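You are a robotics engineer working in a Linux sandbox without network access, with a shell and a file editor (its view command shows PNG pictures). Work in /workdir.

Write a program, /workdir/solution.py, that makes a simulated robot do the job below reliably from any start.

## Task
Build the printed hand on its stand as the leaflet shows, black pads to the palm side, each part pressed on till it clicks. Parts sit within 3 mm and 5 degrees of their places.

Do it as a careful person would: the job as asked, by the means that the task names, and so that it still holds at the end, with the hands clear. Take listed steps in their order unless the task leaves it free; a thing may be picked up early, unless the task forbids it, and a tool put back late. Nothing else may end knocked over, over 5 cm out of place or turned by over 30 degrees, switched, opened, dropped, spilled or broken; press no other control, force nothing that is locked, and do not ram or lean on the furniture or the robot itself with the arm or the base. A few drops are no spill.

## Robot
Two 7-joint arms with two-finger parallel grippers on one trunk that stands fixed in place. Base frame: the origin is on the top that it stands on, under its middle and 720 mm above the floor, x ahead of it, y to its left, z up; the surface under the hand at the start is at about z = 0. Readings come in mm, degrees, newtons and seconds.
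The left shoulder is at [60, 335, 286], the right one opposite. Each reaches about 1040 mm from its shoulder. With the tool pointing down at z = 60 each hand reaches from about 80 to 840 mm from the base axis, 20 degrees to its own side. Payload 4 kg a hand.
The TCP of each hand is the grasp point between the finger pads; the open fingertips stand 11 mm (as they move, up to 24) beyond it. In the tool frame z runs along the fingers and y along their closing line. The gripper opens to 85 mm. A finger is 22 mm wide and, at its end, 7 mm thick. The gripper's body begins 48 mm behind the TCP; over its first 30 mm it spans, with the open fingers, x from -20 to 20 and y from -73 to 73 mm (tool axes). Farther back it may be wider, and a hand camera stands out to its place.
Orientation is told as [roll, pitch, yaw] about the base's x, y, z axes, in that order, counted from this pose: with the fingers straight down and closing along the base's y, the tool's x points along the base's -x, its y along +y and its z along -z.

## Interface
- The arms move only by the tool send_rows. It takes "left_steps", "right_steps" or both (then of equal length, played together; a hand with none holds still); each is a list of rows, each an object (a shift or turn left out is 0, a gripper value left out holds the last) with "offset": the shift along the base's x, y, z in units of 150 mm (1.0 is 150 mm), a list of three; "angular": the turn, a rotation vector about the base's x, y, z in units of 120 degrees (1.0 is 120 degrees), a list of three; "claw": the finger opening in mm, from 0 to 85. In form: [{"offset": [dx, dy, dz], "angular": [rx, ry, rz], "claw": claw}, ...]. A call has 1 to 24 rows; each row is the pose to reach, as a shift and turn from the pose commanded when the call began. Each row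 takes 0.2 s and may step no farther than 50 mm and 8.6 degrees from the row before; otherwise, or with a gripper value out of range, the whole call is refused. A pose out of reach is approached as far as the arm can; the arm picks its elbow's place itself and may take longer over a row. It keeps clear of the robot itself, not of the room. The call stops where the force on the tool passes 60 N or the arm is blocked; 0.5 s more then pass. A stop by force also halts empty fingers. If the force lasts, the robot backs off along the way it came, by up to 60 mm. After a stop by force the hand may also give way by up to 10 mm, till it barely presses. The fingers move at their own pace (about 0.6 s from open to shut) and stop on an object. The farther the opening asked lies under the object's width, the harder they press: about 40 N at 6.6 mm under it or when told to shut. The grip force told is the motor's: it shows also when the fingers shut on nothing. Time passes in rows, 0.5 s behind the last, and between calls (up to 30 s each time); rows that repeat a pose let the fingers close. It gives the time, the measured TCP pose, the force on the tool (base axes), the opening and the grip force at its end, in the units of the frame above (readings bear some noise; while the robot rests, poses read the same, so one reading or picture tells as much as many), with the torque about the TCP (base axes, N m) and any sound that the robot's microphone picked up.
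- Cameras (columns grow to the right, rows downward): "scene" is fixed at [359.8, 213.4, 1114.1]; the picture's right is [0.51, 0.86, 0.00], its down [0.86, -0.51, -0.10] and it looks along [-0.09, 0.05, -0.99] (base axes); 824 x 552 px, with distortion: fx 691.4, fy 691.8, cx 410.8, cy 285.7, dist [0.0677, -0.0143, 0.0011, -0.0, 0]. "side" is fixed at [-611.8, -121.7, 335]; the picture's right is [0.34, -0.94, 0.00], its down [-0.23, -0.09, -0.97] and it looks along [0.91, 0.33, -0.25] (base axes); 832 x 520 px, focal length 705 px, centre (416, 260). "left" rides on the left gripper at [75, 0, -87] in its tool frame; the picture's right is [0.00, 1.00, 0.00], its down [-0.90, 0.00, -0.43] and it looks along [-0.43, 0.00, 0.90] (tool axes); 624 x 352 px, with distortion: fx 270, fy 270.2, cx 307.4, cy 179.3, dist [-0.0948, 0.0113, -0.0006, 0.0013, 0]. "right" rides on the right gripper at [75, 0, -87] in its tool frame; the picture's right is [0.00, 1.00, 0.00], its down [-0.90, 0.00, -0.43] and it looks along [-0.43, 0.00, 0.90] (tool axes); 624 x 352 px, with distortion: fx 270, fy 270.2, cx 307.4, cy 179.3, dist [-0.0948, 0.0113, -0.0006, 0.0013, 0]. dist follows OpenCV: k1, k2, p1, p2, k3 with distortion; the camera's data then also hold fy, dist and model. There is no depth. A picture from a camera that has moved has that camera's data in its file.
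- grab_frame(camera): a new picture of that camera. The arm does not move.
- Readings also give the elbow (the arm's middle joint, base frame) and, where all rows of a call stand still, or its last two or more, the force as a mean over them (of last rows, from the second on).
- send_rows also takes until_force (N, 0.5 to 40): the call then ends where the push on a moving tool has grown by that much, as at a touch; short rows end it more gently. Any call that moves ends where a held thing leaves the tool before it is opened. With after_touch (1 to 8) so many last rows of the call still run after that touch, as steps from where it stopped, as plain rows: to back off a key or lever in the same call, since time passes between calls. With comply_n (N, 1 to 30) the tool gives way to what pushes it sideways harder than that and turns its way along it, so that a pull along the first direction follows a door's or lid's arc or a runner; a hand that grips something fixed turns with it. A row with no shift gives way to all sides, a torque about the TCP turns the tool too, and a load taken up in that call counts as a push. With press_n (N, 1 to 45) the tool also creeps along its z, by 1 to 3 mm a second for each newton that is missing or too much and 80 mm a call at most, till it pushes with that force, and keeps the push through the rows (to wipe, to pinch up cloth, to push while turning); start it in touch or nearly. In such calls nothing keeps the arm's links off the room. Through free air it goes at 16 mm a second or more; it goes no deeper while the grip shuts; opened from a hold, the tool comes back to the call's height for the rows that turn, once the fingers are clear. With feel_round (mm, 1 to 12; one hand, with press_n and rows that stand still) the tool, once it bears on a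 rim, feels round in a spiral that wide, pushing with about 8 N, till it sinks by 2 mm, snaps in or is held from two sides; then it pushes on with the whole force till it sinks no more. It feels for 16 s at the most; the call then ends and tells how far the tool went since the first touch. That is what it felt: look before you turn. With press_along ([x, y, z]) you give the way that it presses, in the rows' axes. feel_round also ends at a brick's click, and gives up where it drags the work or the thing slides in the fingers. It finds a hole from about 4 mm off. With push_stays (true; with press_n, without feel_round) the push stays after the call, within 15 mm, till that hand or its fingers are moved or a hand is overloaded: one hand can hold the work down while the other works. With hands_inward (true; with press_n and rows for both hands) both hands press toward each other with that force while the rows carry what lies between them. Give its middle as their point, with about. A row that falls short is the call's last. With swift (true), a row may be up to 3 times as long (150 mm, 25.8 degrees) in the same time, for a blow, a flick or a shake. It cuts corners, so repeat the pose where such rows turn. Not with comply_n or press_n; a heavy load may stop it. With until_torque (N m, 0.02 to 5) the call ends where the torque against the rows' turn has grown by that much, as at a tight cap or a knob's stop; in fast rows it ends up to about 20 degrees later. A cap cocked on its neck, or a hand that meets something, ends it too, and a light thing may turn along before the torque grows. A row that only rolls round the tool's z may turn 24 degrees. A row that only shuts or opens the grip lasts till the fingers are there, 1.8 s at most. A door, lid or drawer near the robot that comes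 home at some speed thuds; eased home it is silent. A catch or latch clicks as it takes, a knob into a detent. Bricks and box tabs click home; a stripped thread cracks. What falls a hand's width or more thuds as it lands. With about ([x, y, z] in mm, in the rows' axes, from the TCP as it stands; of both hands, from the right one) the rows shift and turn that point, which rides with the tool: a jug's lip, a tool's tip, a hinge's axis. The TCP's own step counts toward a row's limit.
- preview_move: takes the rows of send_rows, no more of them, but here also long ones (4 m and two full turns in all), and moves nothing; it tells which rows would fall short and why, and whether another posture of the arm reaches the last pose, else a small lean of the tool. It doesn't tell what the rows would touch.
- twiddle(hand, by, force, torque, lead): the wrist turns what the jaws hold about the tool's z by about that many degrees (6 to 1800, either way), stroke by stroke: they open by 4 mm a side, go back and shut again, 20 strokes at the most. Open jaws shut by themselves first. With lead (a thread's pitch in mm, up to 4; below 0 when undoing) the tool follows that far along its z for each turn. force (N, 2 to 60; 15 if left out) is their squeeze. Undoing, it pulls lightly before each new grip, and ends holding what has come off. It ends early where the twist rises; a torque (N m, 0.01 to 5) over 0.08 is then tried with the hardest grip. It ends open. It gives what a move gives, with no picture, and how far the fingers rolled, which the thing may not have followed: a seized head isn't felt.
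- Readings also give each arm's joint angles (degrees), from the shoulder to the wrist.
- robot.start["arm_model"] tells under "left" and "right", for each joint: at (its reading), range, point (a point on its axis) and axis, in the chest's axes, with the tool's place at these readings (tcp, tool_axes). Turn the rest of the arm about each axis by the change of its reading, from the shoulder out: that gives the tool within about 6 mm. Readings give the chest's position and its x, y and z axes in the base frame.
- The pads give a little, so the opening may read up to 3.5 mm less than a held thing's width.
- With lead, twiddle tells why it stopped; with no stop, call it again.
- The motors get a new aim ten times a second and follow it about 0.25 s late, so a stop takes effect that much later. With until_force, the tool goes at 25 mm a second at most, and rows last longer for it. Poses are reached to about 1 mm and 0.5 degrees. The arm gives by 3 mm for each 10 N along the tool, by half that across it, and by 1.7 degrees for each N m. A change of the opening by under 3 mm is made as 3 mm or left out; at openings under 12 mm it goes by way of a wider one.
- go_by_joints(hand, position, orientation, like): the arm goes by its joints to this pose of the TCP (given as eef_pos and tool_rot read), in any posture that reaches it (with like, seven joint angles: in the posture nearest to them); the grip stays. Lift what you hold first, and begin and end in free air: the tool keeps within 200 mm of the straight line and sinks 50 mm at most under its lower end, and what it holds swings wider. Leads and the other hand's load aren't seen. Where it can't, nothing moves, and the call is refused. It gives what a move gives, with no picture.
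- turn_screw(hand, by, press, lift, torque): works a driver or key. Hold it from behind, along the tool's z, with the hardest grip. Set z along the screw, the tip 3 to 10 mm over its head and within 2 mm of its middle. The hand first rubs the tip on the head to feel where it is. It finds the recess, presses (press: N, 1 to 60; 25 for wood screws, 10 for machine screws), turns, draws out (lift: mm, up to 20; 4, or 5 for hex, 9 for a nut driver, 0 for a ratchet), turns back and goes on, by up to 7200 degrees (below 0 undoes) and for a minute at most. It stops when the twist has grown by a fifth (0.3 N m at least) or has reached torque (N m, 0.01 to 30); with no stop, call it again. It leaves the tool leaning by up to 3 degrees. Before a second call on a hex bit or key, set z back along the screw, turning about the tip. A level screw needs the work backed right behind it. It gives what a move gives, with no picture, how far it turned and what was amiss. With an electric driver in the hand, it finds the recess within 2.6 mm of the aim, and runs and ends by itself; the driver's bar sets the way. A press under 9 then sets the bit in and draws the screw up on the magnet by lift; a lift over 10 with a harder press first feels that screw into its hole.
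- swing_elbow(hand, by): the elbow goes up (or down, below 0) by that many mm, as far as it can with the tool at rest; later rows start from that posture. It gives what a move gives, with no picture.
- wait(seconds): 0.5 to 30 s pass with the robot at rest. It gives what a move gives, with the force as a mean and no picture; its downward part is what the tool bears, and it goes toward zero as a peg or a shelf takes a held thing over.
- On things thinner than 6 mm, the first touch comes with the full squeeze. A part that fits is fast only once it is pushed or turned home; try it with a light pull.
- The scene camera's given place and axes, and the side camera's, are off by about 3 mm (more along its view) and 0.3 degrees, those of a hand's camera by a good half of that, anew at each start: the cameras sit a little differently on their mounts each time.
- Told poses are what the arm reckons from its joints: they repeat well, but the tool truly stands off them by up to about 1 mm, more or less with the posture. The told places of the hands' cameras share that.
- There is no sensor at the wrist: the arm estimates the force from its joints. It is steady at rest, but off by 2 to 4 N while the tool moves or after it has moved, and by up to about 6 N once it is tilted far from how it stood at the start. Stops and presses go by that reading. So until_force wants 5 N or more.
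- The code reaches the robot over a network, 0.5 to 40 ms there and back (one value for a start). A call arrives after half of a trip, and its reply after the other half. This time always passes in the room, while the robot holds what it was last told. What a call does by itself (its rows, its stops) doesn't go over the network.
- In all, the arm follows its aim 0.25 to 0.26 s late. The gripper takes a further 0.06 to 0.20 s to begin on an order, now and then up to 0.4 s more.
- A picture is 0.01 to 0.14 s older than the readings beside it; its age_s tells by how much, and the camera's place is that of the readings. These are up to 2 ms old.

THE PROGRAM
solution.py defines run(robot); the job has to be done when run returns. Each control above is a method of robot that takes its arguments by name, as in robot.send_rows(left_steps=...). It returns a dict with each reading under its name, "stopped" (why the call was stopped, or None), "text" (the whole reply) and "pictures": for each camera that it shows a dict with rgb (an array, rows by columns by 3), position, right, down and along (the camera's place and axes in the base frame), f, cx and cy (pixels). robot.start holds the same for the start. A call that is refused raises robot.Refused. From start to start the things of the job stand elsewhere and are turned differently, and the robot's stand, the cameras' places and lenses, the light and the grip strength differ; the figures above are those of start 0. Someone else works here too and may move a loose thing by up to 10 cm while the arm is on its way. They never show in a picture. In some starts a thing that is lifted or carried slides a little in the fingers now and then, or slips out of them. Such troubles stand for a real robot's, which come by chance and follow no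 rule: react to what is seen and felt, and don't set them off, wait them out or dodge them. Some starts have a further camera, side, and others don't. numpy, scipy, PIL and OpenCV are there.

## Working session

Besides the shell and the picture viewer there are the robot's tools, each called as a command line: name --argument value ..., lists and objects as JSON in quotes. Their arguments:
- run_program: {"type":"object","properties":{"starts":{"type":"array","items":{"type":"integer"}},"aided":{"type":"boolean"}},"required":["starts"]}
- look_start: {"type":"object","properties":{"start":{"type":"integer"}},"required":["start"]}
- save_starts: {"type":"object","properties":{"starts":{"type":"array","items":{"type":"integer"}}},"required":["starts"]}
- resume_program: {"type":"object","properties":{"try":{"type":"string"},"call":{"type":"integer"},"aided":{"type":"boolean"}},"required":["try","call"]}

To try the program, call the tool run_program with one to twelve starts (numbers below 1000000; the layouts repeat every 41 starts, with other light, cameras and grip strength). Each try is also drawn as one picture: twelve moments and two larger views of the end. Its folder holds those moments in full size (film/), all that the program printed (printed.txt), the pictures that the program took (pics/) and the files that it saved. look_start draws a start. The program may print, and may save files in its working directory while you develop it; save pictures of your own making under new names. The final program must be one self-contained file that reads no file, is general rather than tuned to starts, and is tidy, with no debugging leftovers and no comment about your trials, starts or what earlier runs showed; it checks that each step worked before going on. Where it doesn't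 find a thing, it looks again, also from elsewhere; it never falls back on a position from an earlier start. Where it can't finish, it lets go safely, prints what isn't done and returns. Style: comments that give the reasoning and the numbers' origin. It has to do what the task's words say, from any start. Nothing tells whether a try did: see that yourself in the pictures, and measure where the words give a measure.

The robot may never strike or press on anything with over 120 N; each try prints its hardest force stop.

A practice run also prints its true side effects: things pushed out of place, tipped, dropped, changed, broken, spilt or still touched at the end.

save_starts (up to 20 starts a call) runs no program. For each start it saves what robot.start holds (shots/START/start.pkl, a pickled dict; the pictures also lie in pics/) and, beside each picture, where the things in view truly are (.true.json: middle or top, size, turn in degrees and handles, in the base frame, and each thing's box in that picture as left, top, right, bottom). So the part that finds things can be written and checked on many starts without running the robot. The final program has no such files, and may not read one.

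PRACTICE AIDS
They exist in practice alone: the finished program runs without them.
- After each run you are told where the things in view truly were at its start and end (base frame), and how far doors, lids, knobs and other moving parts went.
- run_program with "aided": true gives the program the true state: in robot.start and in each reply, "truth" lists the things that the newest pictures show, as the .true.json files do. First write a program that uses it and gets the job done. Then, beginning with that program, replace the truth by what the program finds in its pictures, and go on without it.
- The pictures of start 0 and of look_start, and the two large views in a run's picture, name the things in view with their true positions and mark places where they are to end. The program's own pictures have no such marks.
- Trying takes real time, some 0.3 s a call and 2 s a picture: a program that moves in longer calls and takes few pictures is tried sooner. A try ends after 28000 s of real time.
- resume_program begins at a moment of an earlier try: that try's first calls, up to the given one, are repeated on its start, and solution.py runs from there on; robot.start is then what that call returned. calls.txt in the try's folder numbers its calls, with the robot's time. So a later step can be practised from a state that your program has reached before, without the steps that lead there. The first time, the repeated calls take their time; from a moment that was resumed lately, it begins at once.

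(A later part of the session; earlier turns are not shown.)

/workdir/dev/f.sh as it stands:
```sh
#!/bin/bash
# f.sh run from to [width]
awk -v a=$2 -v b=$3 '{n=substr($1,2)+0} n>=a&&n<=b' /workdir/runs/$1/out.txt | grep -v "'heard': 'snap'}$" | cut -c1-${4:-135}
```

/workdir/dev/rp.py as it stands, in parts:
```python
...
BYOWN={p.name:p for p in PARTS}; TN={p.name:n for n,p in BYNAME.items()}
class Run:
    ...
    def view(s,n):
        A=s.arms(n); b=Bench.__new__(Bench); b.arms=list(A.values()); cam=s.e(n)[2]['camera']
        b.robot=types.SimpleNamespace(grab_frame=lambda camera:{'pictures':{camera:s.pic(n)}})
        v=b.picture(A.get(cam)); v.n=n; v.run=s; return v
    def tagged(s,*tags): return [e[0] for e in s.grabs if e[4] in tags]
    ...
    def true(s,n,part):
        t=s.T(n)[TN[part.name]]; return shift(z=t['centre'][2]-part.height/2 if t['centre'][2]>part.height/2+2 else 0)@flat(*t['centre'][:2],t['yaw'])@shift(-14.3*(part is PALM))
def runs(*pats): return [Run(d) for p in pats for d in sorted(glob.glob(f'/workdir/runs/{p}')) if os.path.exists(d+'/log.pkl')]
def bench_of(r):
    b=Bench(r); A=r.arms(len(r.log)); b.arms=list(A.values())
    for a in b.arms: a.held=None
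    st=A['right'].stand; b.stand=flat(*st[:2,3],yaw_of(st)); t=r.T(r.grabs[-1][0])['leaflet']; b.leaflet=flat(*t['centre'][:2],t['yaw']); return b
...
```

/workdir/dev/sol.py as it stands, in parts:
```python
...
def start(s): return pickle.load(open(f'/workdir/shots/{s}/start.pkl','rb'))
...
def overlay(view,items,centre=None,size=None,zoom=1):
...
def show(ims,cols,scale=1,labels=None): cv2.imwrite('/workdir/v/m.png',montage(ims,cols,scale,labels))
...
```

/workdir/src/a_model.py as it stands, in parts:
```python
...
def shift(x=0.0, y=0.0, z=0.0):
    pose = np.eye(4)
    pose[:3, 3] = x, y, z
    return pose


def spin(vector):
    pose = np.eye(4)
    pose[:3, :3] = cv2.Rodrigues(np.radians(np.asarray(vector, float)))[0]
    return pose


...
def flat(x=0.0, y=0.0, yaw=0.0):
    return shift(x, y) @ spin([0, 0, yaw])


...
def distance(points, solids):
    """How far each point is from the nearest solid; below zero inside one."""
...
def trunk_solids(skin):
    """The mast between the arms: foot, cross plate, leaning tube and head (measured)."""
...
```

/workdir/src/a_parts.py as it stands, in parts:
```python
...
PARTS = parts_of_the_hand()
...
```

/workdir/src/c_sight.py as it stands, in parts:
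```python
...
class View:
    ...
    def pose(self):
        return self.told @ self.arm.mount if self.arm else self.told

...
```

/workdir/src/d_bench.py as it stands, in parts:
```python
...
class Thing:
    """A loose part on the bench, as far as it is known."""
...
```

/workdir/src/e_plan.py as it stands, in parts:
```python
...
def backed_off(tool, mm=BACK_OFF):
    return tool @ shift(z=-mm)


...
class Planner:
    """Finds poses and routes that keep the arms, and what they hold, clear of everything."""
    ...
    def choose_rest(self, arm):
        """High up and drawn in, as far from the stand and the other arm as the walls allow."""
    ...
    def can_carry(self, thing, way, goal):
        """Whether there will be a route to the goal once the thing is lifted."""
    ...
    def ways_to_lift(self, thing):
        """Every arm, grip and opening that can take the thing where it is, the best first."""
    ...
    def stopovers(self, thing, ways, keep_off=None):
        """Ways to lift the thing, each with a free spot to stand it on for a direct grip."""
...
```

View /workdir/v/m.png

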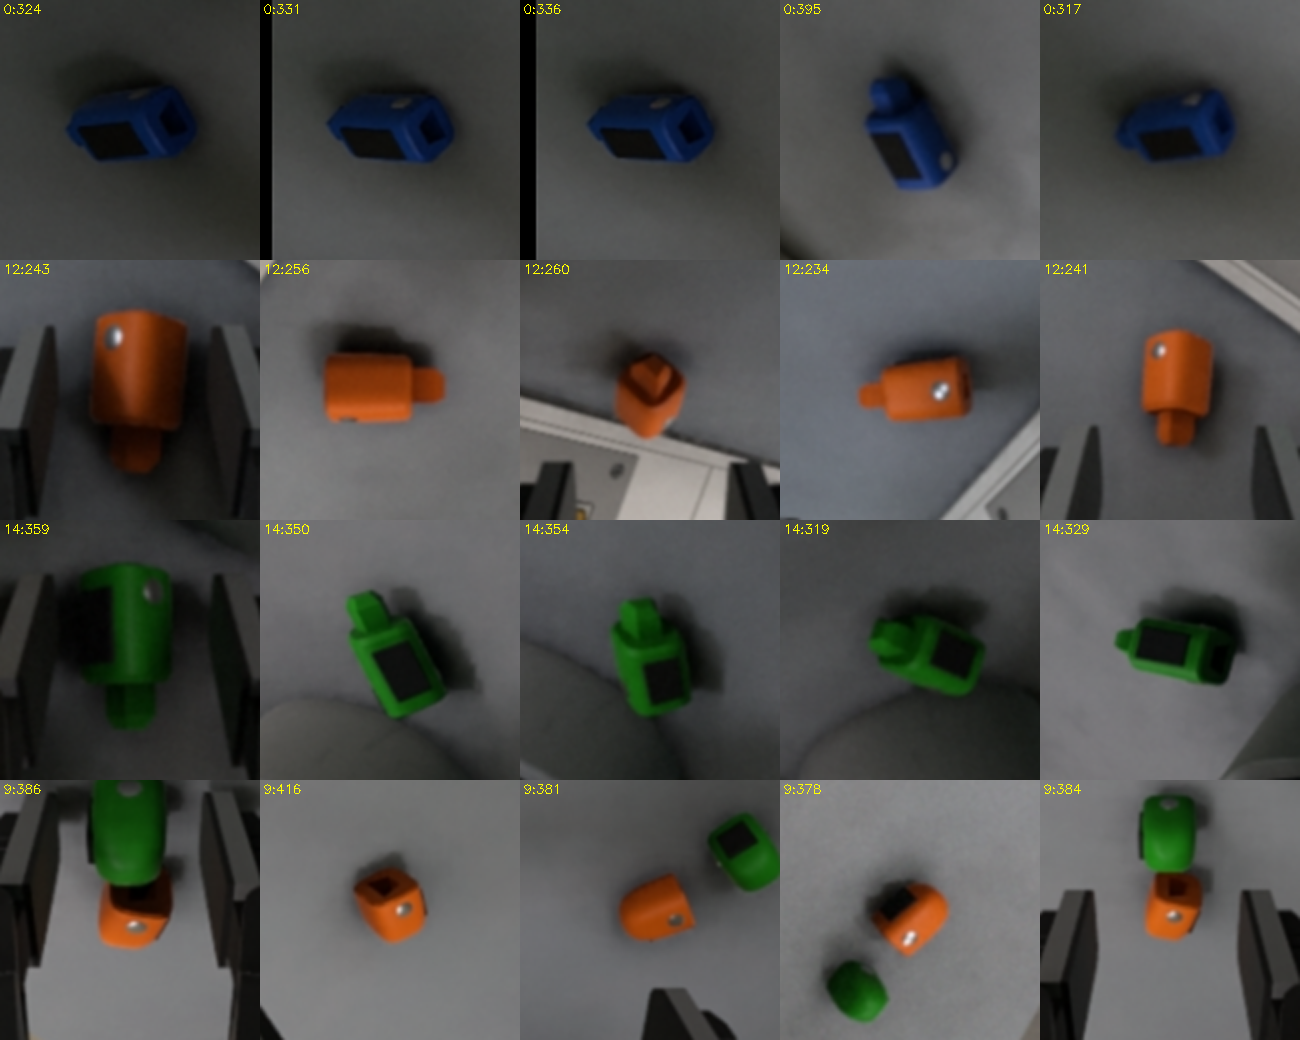

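```bash
cd /workdir && export OMP_NUM_THREADS=1 OPENBLAS_NUM_THREADS=1; cat dev/why.py; cat dev/fake.py | head -50; dev/f.sh 015_start9 338 354
```

```text
from fake import *
class Stop(Exception): pass
def names(s,arm,skip=None):
    b=s.bench; N=['foot','plate','tube','head']+['stand']*3+['leaf']*4+['pillarL']*3+['pillarR']*3
    for p in b.built: N+=['B:'+p.name]*len(p.solids(np.eye(4),0))
    for t in b.things:
        if t is not skip: N+=[t.part.name]*len(t.solids(0))
    return N+['wall']*3+['other']*5
def explain(s,arm,tools,op,skip=None):
    S=s.obstacles(arm,skip); N=names(s,arm,skip); B=gripper_balls(op); P=moved(tools,B[:,:3])
    D=np.array([distance(P,[x])-B[:,3] for x in S]); i,j,k=np.unravel_index(D.argmin(),D.shape)
    q,g=arm.posture(tools); L=np.array([s.link_room(arm,q,[x]).min() for x in S]); p=arm.polar(tools[:1])[0].round().astype(int)
    return f"{arm.side[0]} r{p[1]} tw{p[3]}"+(f" hand {D.min():.1f} {N[i]} {B[k].round().astype(int).tolist()}" if D.min()<0 else '')+(f" link {L.min():.0f} {N[L.argmin()]}" if L.min()<0 else '')+('' if g.all() else ' X')
add=Job.add
def add2(s,part):
    try: add(s,part)
    except Setback as e:
        t=s.bench.find(part); o=f'{s.n} {e} '
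        if t:
            o+=f'{len(s.plan.ways_to_lift(t))} {xyyaw(t.pose).round()}'
            o+='\n   '+' | '.join(explain(s.plan,a,np.array([shift(z=z)@a.stand@part.seat@g.tool for z in(0,30,65)]),part.width+12) for a in s.bench.arms for g in part.grips if g.direct and not g.lean)
        else: o+=str([a.polar(a.aim[None])[0].round().tolist() for a in s.bench.arms])
        raise Stop(o)
Job.add=add2
def g2(n):
    try: return go(int(n))
    except Stop as e: return str(e)
from multiprocessing import Pool
for l in Pool(2).imap(g2,sys.argv[1:]): print(l)
"""kinematic fake robot + fake perception, to try the planner on all layouts"""
import sol
from sol import *
STANDS=json.load(open('/workdir/dev/stands.json'))
class Fake:
    class Refused(Exception): pass
    def __init__(s,n):
        s.start=start(n); s.a={h:Arm(s,h) for h in('left','right')}; s.clock=0; s.joints=0
    def reply(s):
        r={'stopped':None}
        for h,a in s.a.items():
            r[h+'_eef_pos']=a.pose[:3,3].copy(); r[h+'_tool_rot']=Rotation.from_matrix((a.pose@DOWN)[:3,:3]).as_euler('xyz',degrees=True); r[h+'_joint angles']=a.joints; r[h+'_grip_width']=a.opening
        return r
    def send_rows(s,left_steps=None,right_steps=None,**kw):
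        a=s.a['left' if left_steps else 'right']; p0=a.pose
        for r in left_steps or right_steps:
            p=spin(np.array(r['angular'])*120)@p0; p[:3,3]=p0[:3,3]+np.array(r['offset'])*150
            assert length((p-a.pose)[:3,3])<50 and length(spin_of(p@inverse(a.pose)))<8.6,(length((p-a.pose)[:3,3]),length(spin_of(p@inverse(a.pose))))
            a.pose=p; a.joints=a.follow(a.joints[None],p[None])[0][0]; s.clock+=.2
            if 'claw' in r: a.opening=r['claw'] or s.width
        s.clock+=.5
        r=s.reply()
        if 'press_n' in kw: r['heard']='snap'
        return r
    def go_by_joints(s,hand,like,position,orientation):
        a=s.a[hand]; s.clock+=.8+np.abs(a.joints-like).max()/20; a.joints=np.array(like); s.joints+=1
        a.pose=shift(*position); a.pose[:3,:3]=Rotation.from_euler('xyz',orientation,degrees=True).as_matrix()@DOWN[:3,:3]; return s.reply()
class FJob(Job):
    def get_bearings(s):
        b=s.bench; x,y,a=STANDS[str(s.n%41)]; b.stand=flat(x,y,round(a/45)*45); T=truth(s.n); b.leaflet=flat(*T['leaflet']['centre'][:2],T['leaflet']['yaw'])
        for n,p in BYNAME.items():
            if n in T:
                t=Thing(p.colour,tpose(T[n]),p); t.sure=True; b.things.append(t)
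        for arm in b.arms:
            arm.stand=b.stand; arm.move(arm.line(shift(z=max(0,350-arm.aim[2,3]))@arm.aim),WIDE); s.plan.choose_rest(arm)
        for arm in sorted(b.arms,key=lambda arm:-arm.aim[1,3]*np.sign(arm.base[1])): s.rest(arm)
    def survey(s,part):
        for t in s.bench.things: t.sure=True
        s.bench.robot.width=part.width
        return s.bench.find(part)
    def add(s,part):
        if not s.survey(part): s.bench.built.append(part); s.log.append('?'); return
        Job.add(s,part)
    def recover(s): raise RuntimeError
    def recheck(s,*a): pass
    def measure_hold(s,*a): return 0
    def sits(s,*a): return True
    def travel(s,*a,**k):
        r=Job.travel(s,*a,**k)
        if not r: s.log[-1]+='!'
[338 649] lift True orange fingertip right lean0 skew0 open36.0 cost36 w18.4
[341 659] measure_hold err[-0.3  0.1  2.6] yaw-0 tilt12/0 0.43/9 change [-2.4  2.9 11.8] w18.4
[344 664] touch True at [-1.5 -0.1  6.5] F[-0.2, 0.6, 1.4]
[345 681]   reply send_rows {'the right tool went since the first touch': [-0.1, 0.9, -0.6]}
[345 681] press None at [-1.9 -0.6  5.6] F[2.5, -7.5, 8.4]
[346 684] press None at [-2.3 -0.8  5.3] F[0.7, -11.7, 28.4]
[347 686] press None at [-2.2 -0.8  5.2] F[0.0, -13.4, 35.6]
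[349 690]   reply send_rows {'heard': 'pop, pop, thud'}
[349 690] SETBACK the orange fingertip didn't click
[353 699]   reply send_rows {'heard': 'thud'}
```

```bash
cd /workdir && export OMP_NUM_THREADS=1 OPENBLAS_NUM_THREADS=1; cat > dev/t1.py <<'E'
from rp import *
r=Run('015_start0'); b=bench_of(r); pl=Planner(b); b.built=PARTS[:10]
for a in b.arms: pl.choose_rest(a)
part=BYOWN['short blue link']
for yaw in range(0,360,45):
    th=Thing('blue',shift(208,19,9.5)@flat(yaw=yaw)@spin([90,0,0])@shift(*-part.middle),part); th.sure=True; b.things=[th]
    t=time.time(); ways=pl.ways_to_lift(th); so=list(itertools.islice(pl.stopovers(th,ways),4))
    print(yaw,[(w.arm.side[0],w.grip.lean) for w in ways[::2]],[(w.arm.side[0],w.grip.lean,pl.can_carry(th,w,backed_off(p@w.grip.tool))) for w,p in so],round(time.time()-t,1))
for R in runs('015*'):
    for e in R.log:
        if isinstance(e[3],dict) and 'left the tool' in str(e[3].get('stopped')):
            s=e[2]['hand']; nm=e[5][s][4]; later=[x for x in R.grabs if x[0]>e[0]][3]
            print(R.name,e[0],nm,'from',e[5][s][0][:3,3].round(),'to',np.round(e[2]['position']),'stop',e[3][s+'_eef_pos'],'land',later[3]['T'][TN[nm]]['centre'],later[3]['T'][TN[nm]]['tilt'])
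E
cd dev && python t1.py
```

```text
0 [] [] 3.5
45 [] [] 3.5
90 [('l', -58), ('l', -58), ('l', 58), ('l', 58)] [('l', 58, True), ('r', 58, True), ('l', 58, True), ('r', 58, True)] 1.7
135 [('l', -58), ('l', -58), ('r', 58), ('r', 45), ('l', -45), ('l', 45)] [('l', 58, True), ('l', -45, True), ('r', 58, True), ('l', 45, True)] 1.7
180 [('r', -58)] [] 3.8
225 [('r', 58), ('r', 58)] [('r', 58, True), ('r', 58, True), ('r', 58, True), ('r', 58, True)] 2.8
270 [] [] 4.0
315 [('l', 58), ('l', 58), ('l', 45), ('l', 45)] [('l', 58, True), ('l', 58, True), ('l', 45, True), ('l', -45, True)] 1.6
015_0 159 long orange link from [188. -38.  98.] to [269. 174. 217.] stop [237.3, 90.2, 152.3] land [236.0, 86.0, 24.0] 0
015_0 228 long blue link from [224. 249. 101.] to [286. 190. 221.] stop [228.7, 246.0, 109.0] land [228.0, 249.0, 26.0] 0
015_0 310 short blue link from [292.  88.  88.] to [286. 191. 248.] stop [302.9, 121.6, 146.2] land [208.0, 19.0, 9.0] 91
015_12 227 short orange link from [ 166. -229.   84.] to [268.  15. 242.] stop [264.8, -37.6, 222.4] land [395.0, -88.0, 11.0] 92
015_14 310 short green link from [124. 127.  85.] to [187. 112. 455.] stop [187.2, 114.4, 449.1] land [86.0, 19.0, 11.0] 91
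015_17 301 short blue link from [125. 151. 132.] to [287. 192. 249.] stop [124.9, 151.5, 131.7] land [125.0, 152.0, 19.0] 0
```

```bash
cd /workdir && export OMP_NUM_THREADS=1 OPENBLAS_NUM_THREADS=1; cp -r src src_015; cat > dev/t1.py <<'E'
from rp import *
P=np.array([start(s)['pictures']['scene']['position'] for s in range(41)]); print(np.sort(distance(P,trunk_solids(0)))[:8], P.min(0),P.max(0))
r=Run('015_start33'); part=BYOWN['blue fingertip']; ims=[]; labs=[]
for n in r.tagged('recheck'):
    if 440<n<470:
        v=r.view(n); ims.append(overlay(v,[(part.pieces,r.true(n,part),(0,255,0))])); labs.append(str(n)); print(n,v.pose[:3,3],v.arm.pose[:3,3],distance([v.pose[:3,3]],trunk_solids(0)))
show(ims,2,1,labs)
E
cd dev && python t1.py; cat surv.py; sed -n 50,80p fake.py
```

```text
[156.84 193.03 210.71 213.16 224.2  239.5  251.79 252.63] [-250.4 -539.7  928.3] [ 699.5  717.8 1431.8]
449 [ 84.69  14.53 192.07] [107.   16.5  77.4] [82.76]
451 [ 56.61  11.55 143.67] [78.8 13.2 28.6] [33.67]
463 [ 84.83  12.28 191.37] [107.5  13.1  76.8] [82.09]
465 [ 56.94  12.39 143.57] [79.5 12.9 28.9] [33.57]
from rp import *
import sol
rows=[]; _id=Thing.identify
def spy(t,blob,parts,solids=()):
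    ok=_id(t,blob,parts,solids); n=blob.view.n
    if ok and TN[t.part.name] in r.T(n):
        e=terr(r,n,t); rows.append((length(e[:2])<8 and abs(e[2])<30 and t.standing(),len(t.seen),*t.dbg,t.sure,t.part is PALM))
        if t.sure and not rows[-1][0]: print('  WRONG',n,t.part.name,e,t.dbg)
    return ok
Thing.identify=spy
for r in runs(*sys.argv[1:]):
    b=bench_of(r); t0=time.time(); first=(r.tagged('recheck')+[130])[0]; lost=[]; cal=r.tagged('calibrate')
    for n in r.tagged('calibrate','inspect','search','survey',''):
        if n>min(first,130): break
        was=[t for t in b.things if t.sure]; v=r.view(n)
        if v.arm and n<=cal[0]: v.arm.stand=None
        b.take_in(v); lost+=[(n,t.part.name) for t in was if t not in b.things or not t.sure]
    n=v.n; E=np.array([terr(r,n,t) for t in b.things if t.sure])
    print(r.name,'sure',len(E),np.abs(E).max(0),'unsure',[(t.colour,t.pose[:2,3].round().tolist(),np.round(getattr(t,'dbg',0),2).tolist()) for t in b.things if not t.sure],'lost',lost,round(time.time()-t0))
A=np.array(rows,float)
for ok in(1,0):
    for m,nm in((A[:,1]==1,'one'),(A[:,1]>1,'more')):
        x=A[(A[:,0]==ok)&m&(A[:,5]==0)]
        if len(x): print('ok' if ok else 'bad',nm,len(x),'cost',np.percentile(x[:,2],[10,50,90,100]).round(3).tolist(),'margin',np.percentile(x[:,3],[10,50,90,100]).round(3).tolist())
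print('palm',A[A[:,5]==1][:,:4].round(2).tolist())
        if not r: s.log[-1]+='!'
        return r
    def lift(s,t,w):
        s.log.append(w.arm.side[0]+(str(w.grip.lean) if w.grip.lean else '')+('s%d'%w.grip.skew if w.grip.skew else '')+('' if w.cost<90 else '(%d)'%w.cost)); return Job.lift(s,t,w)
    def set_down(s,*a): s.log[-1]+='>'; Job.set_down(s,*a)
def go(n):
    r=Fake(n); j=FJob(r); j.n=n; j.log=['']; j.bench.look=lambda *a:None; t=time.time()
    sol.print=lambda *a:j.log.append(str(a[0])) if str(a[0]) not in j.log else None
    try: j.work()
    except (Setback,RuntimeError,AssertionError) as e: j.log.append(repr(e))
    return f'{n} built {len(j.bench.built)} t={r.clock:.0f} J{r.joints} cpu={time.time()-t:.0f} '+' '.join(x for x in j.log if len(x)>1)[:170]
if __name__=='__main__':
    from multiprocessing import Pool
    for l in Pool(2).imap(go,[int(a) for a in sys.argv[1:]] or range(41)): print(l,flush=True)
```

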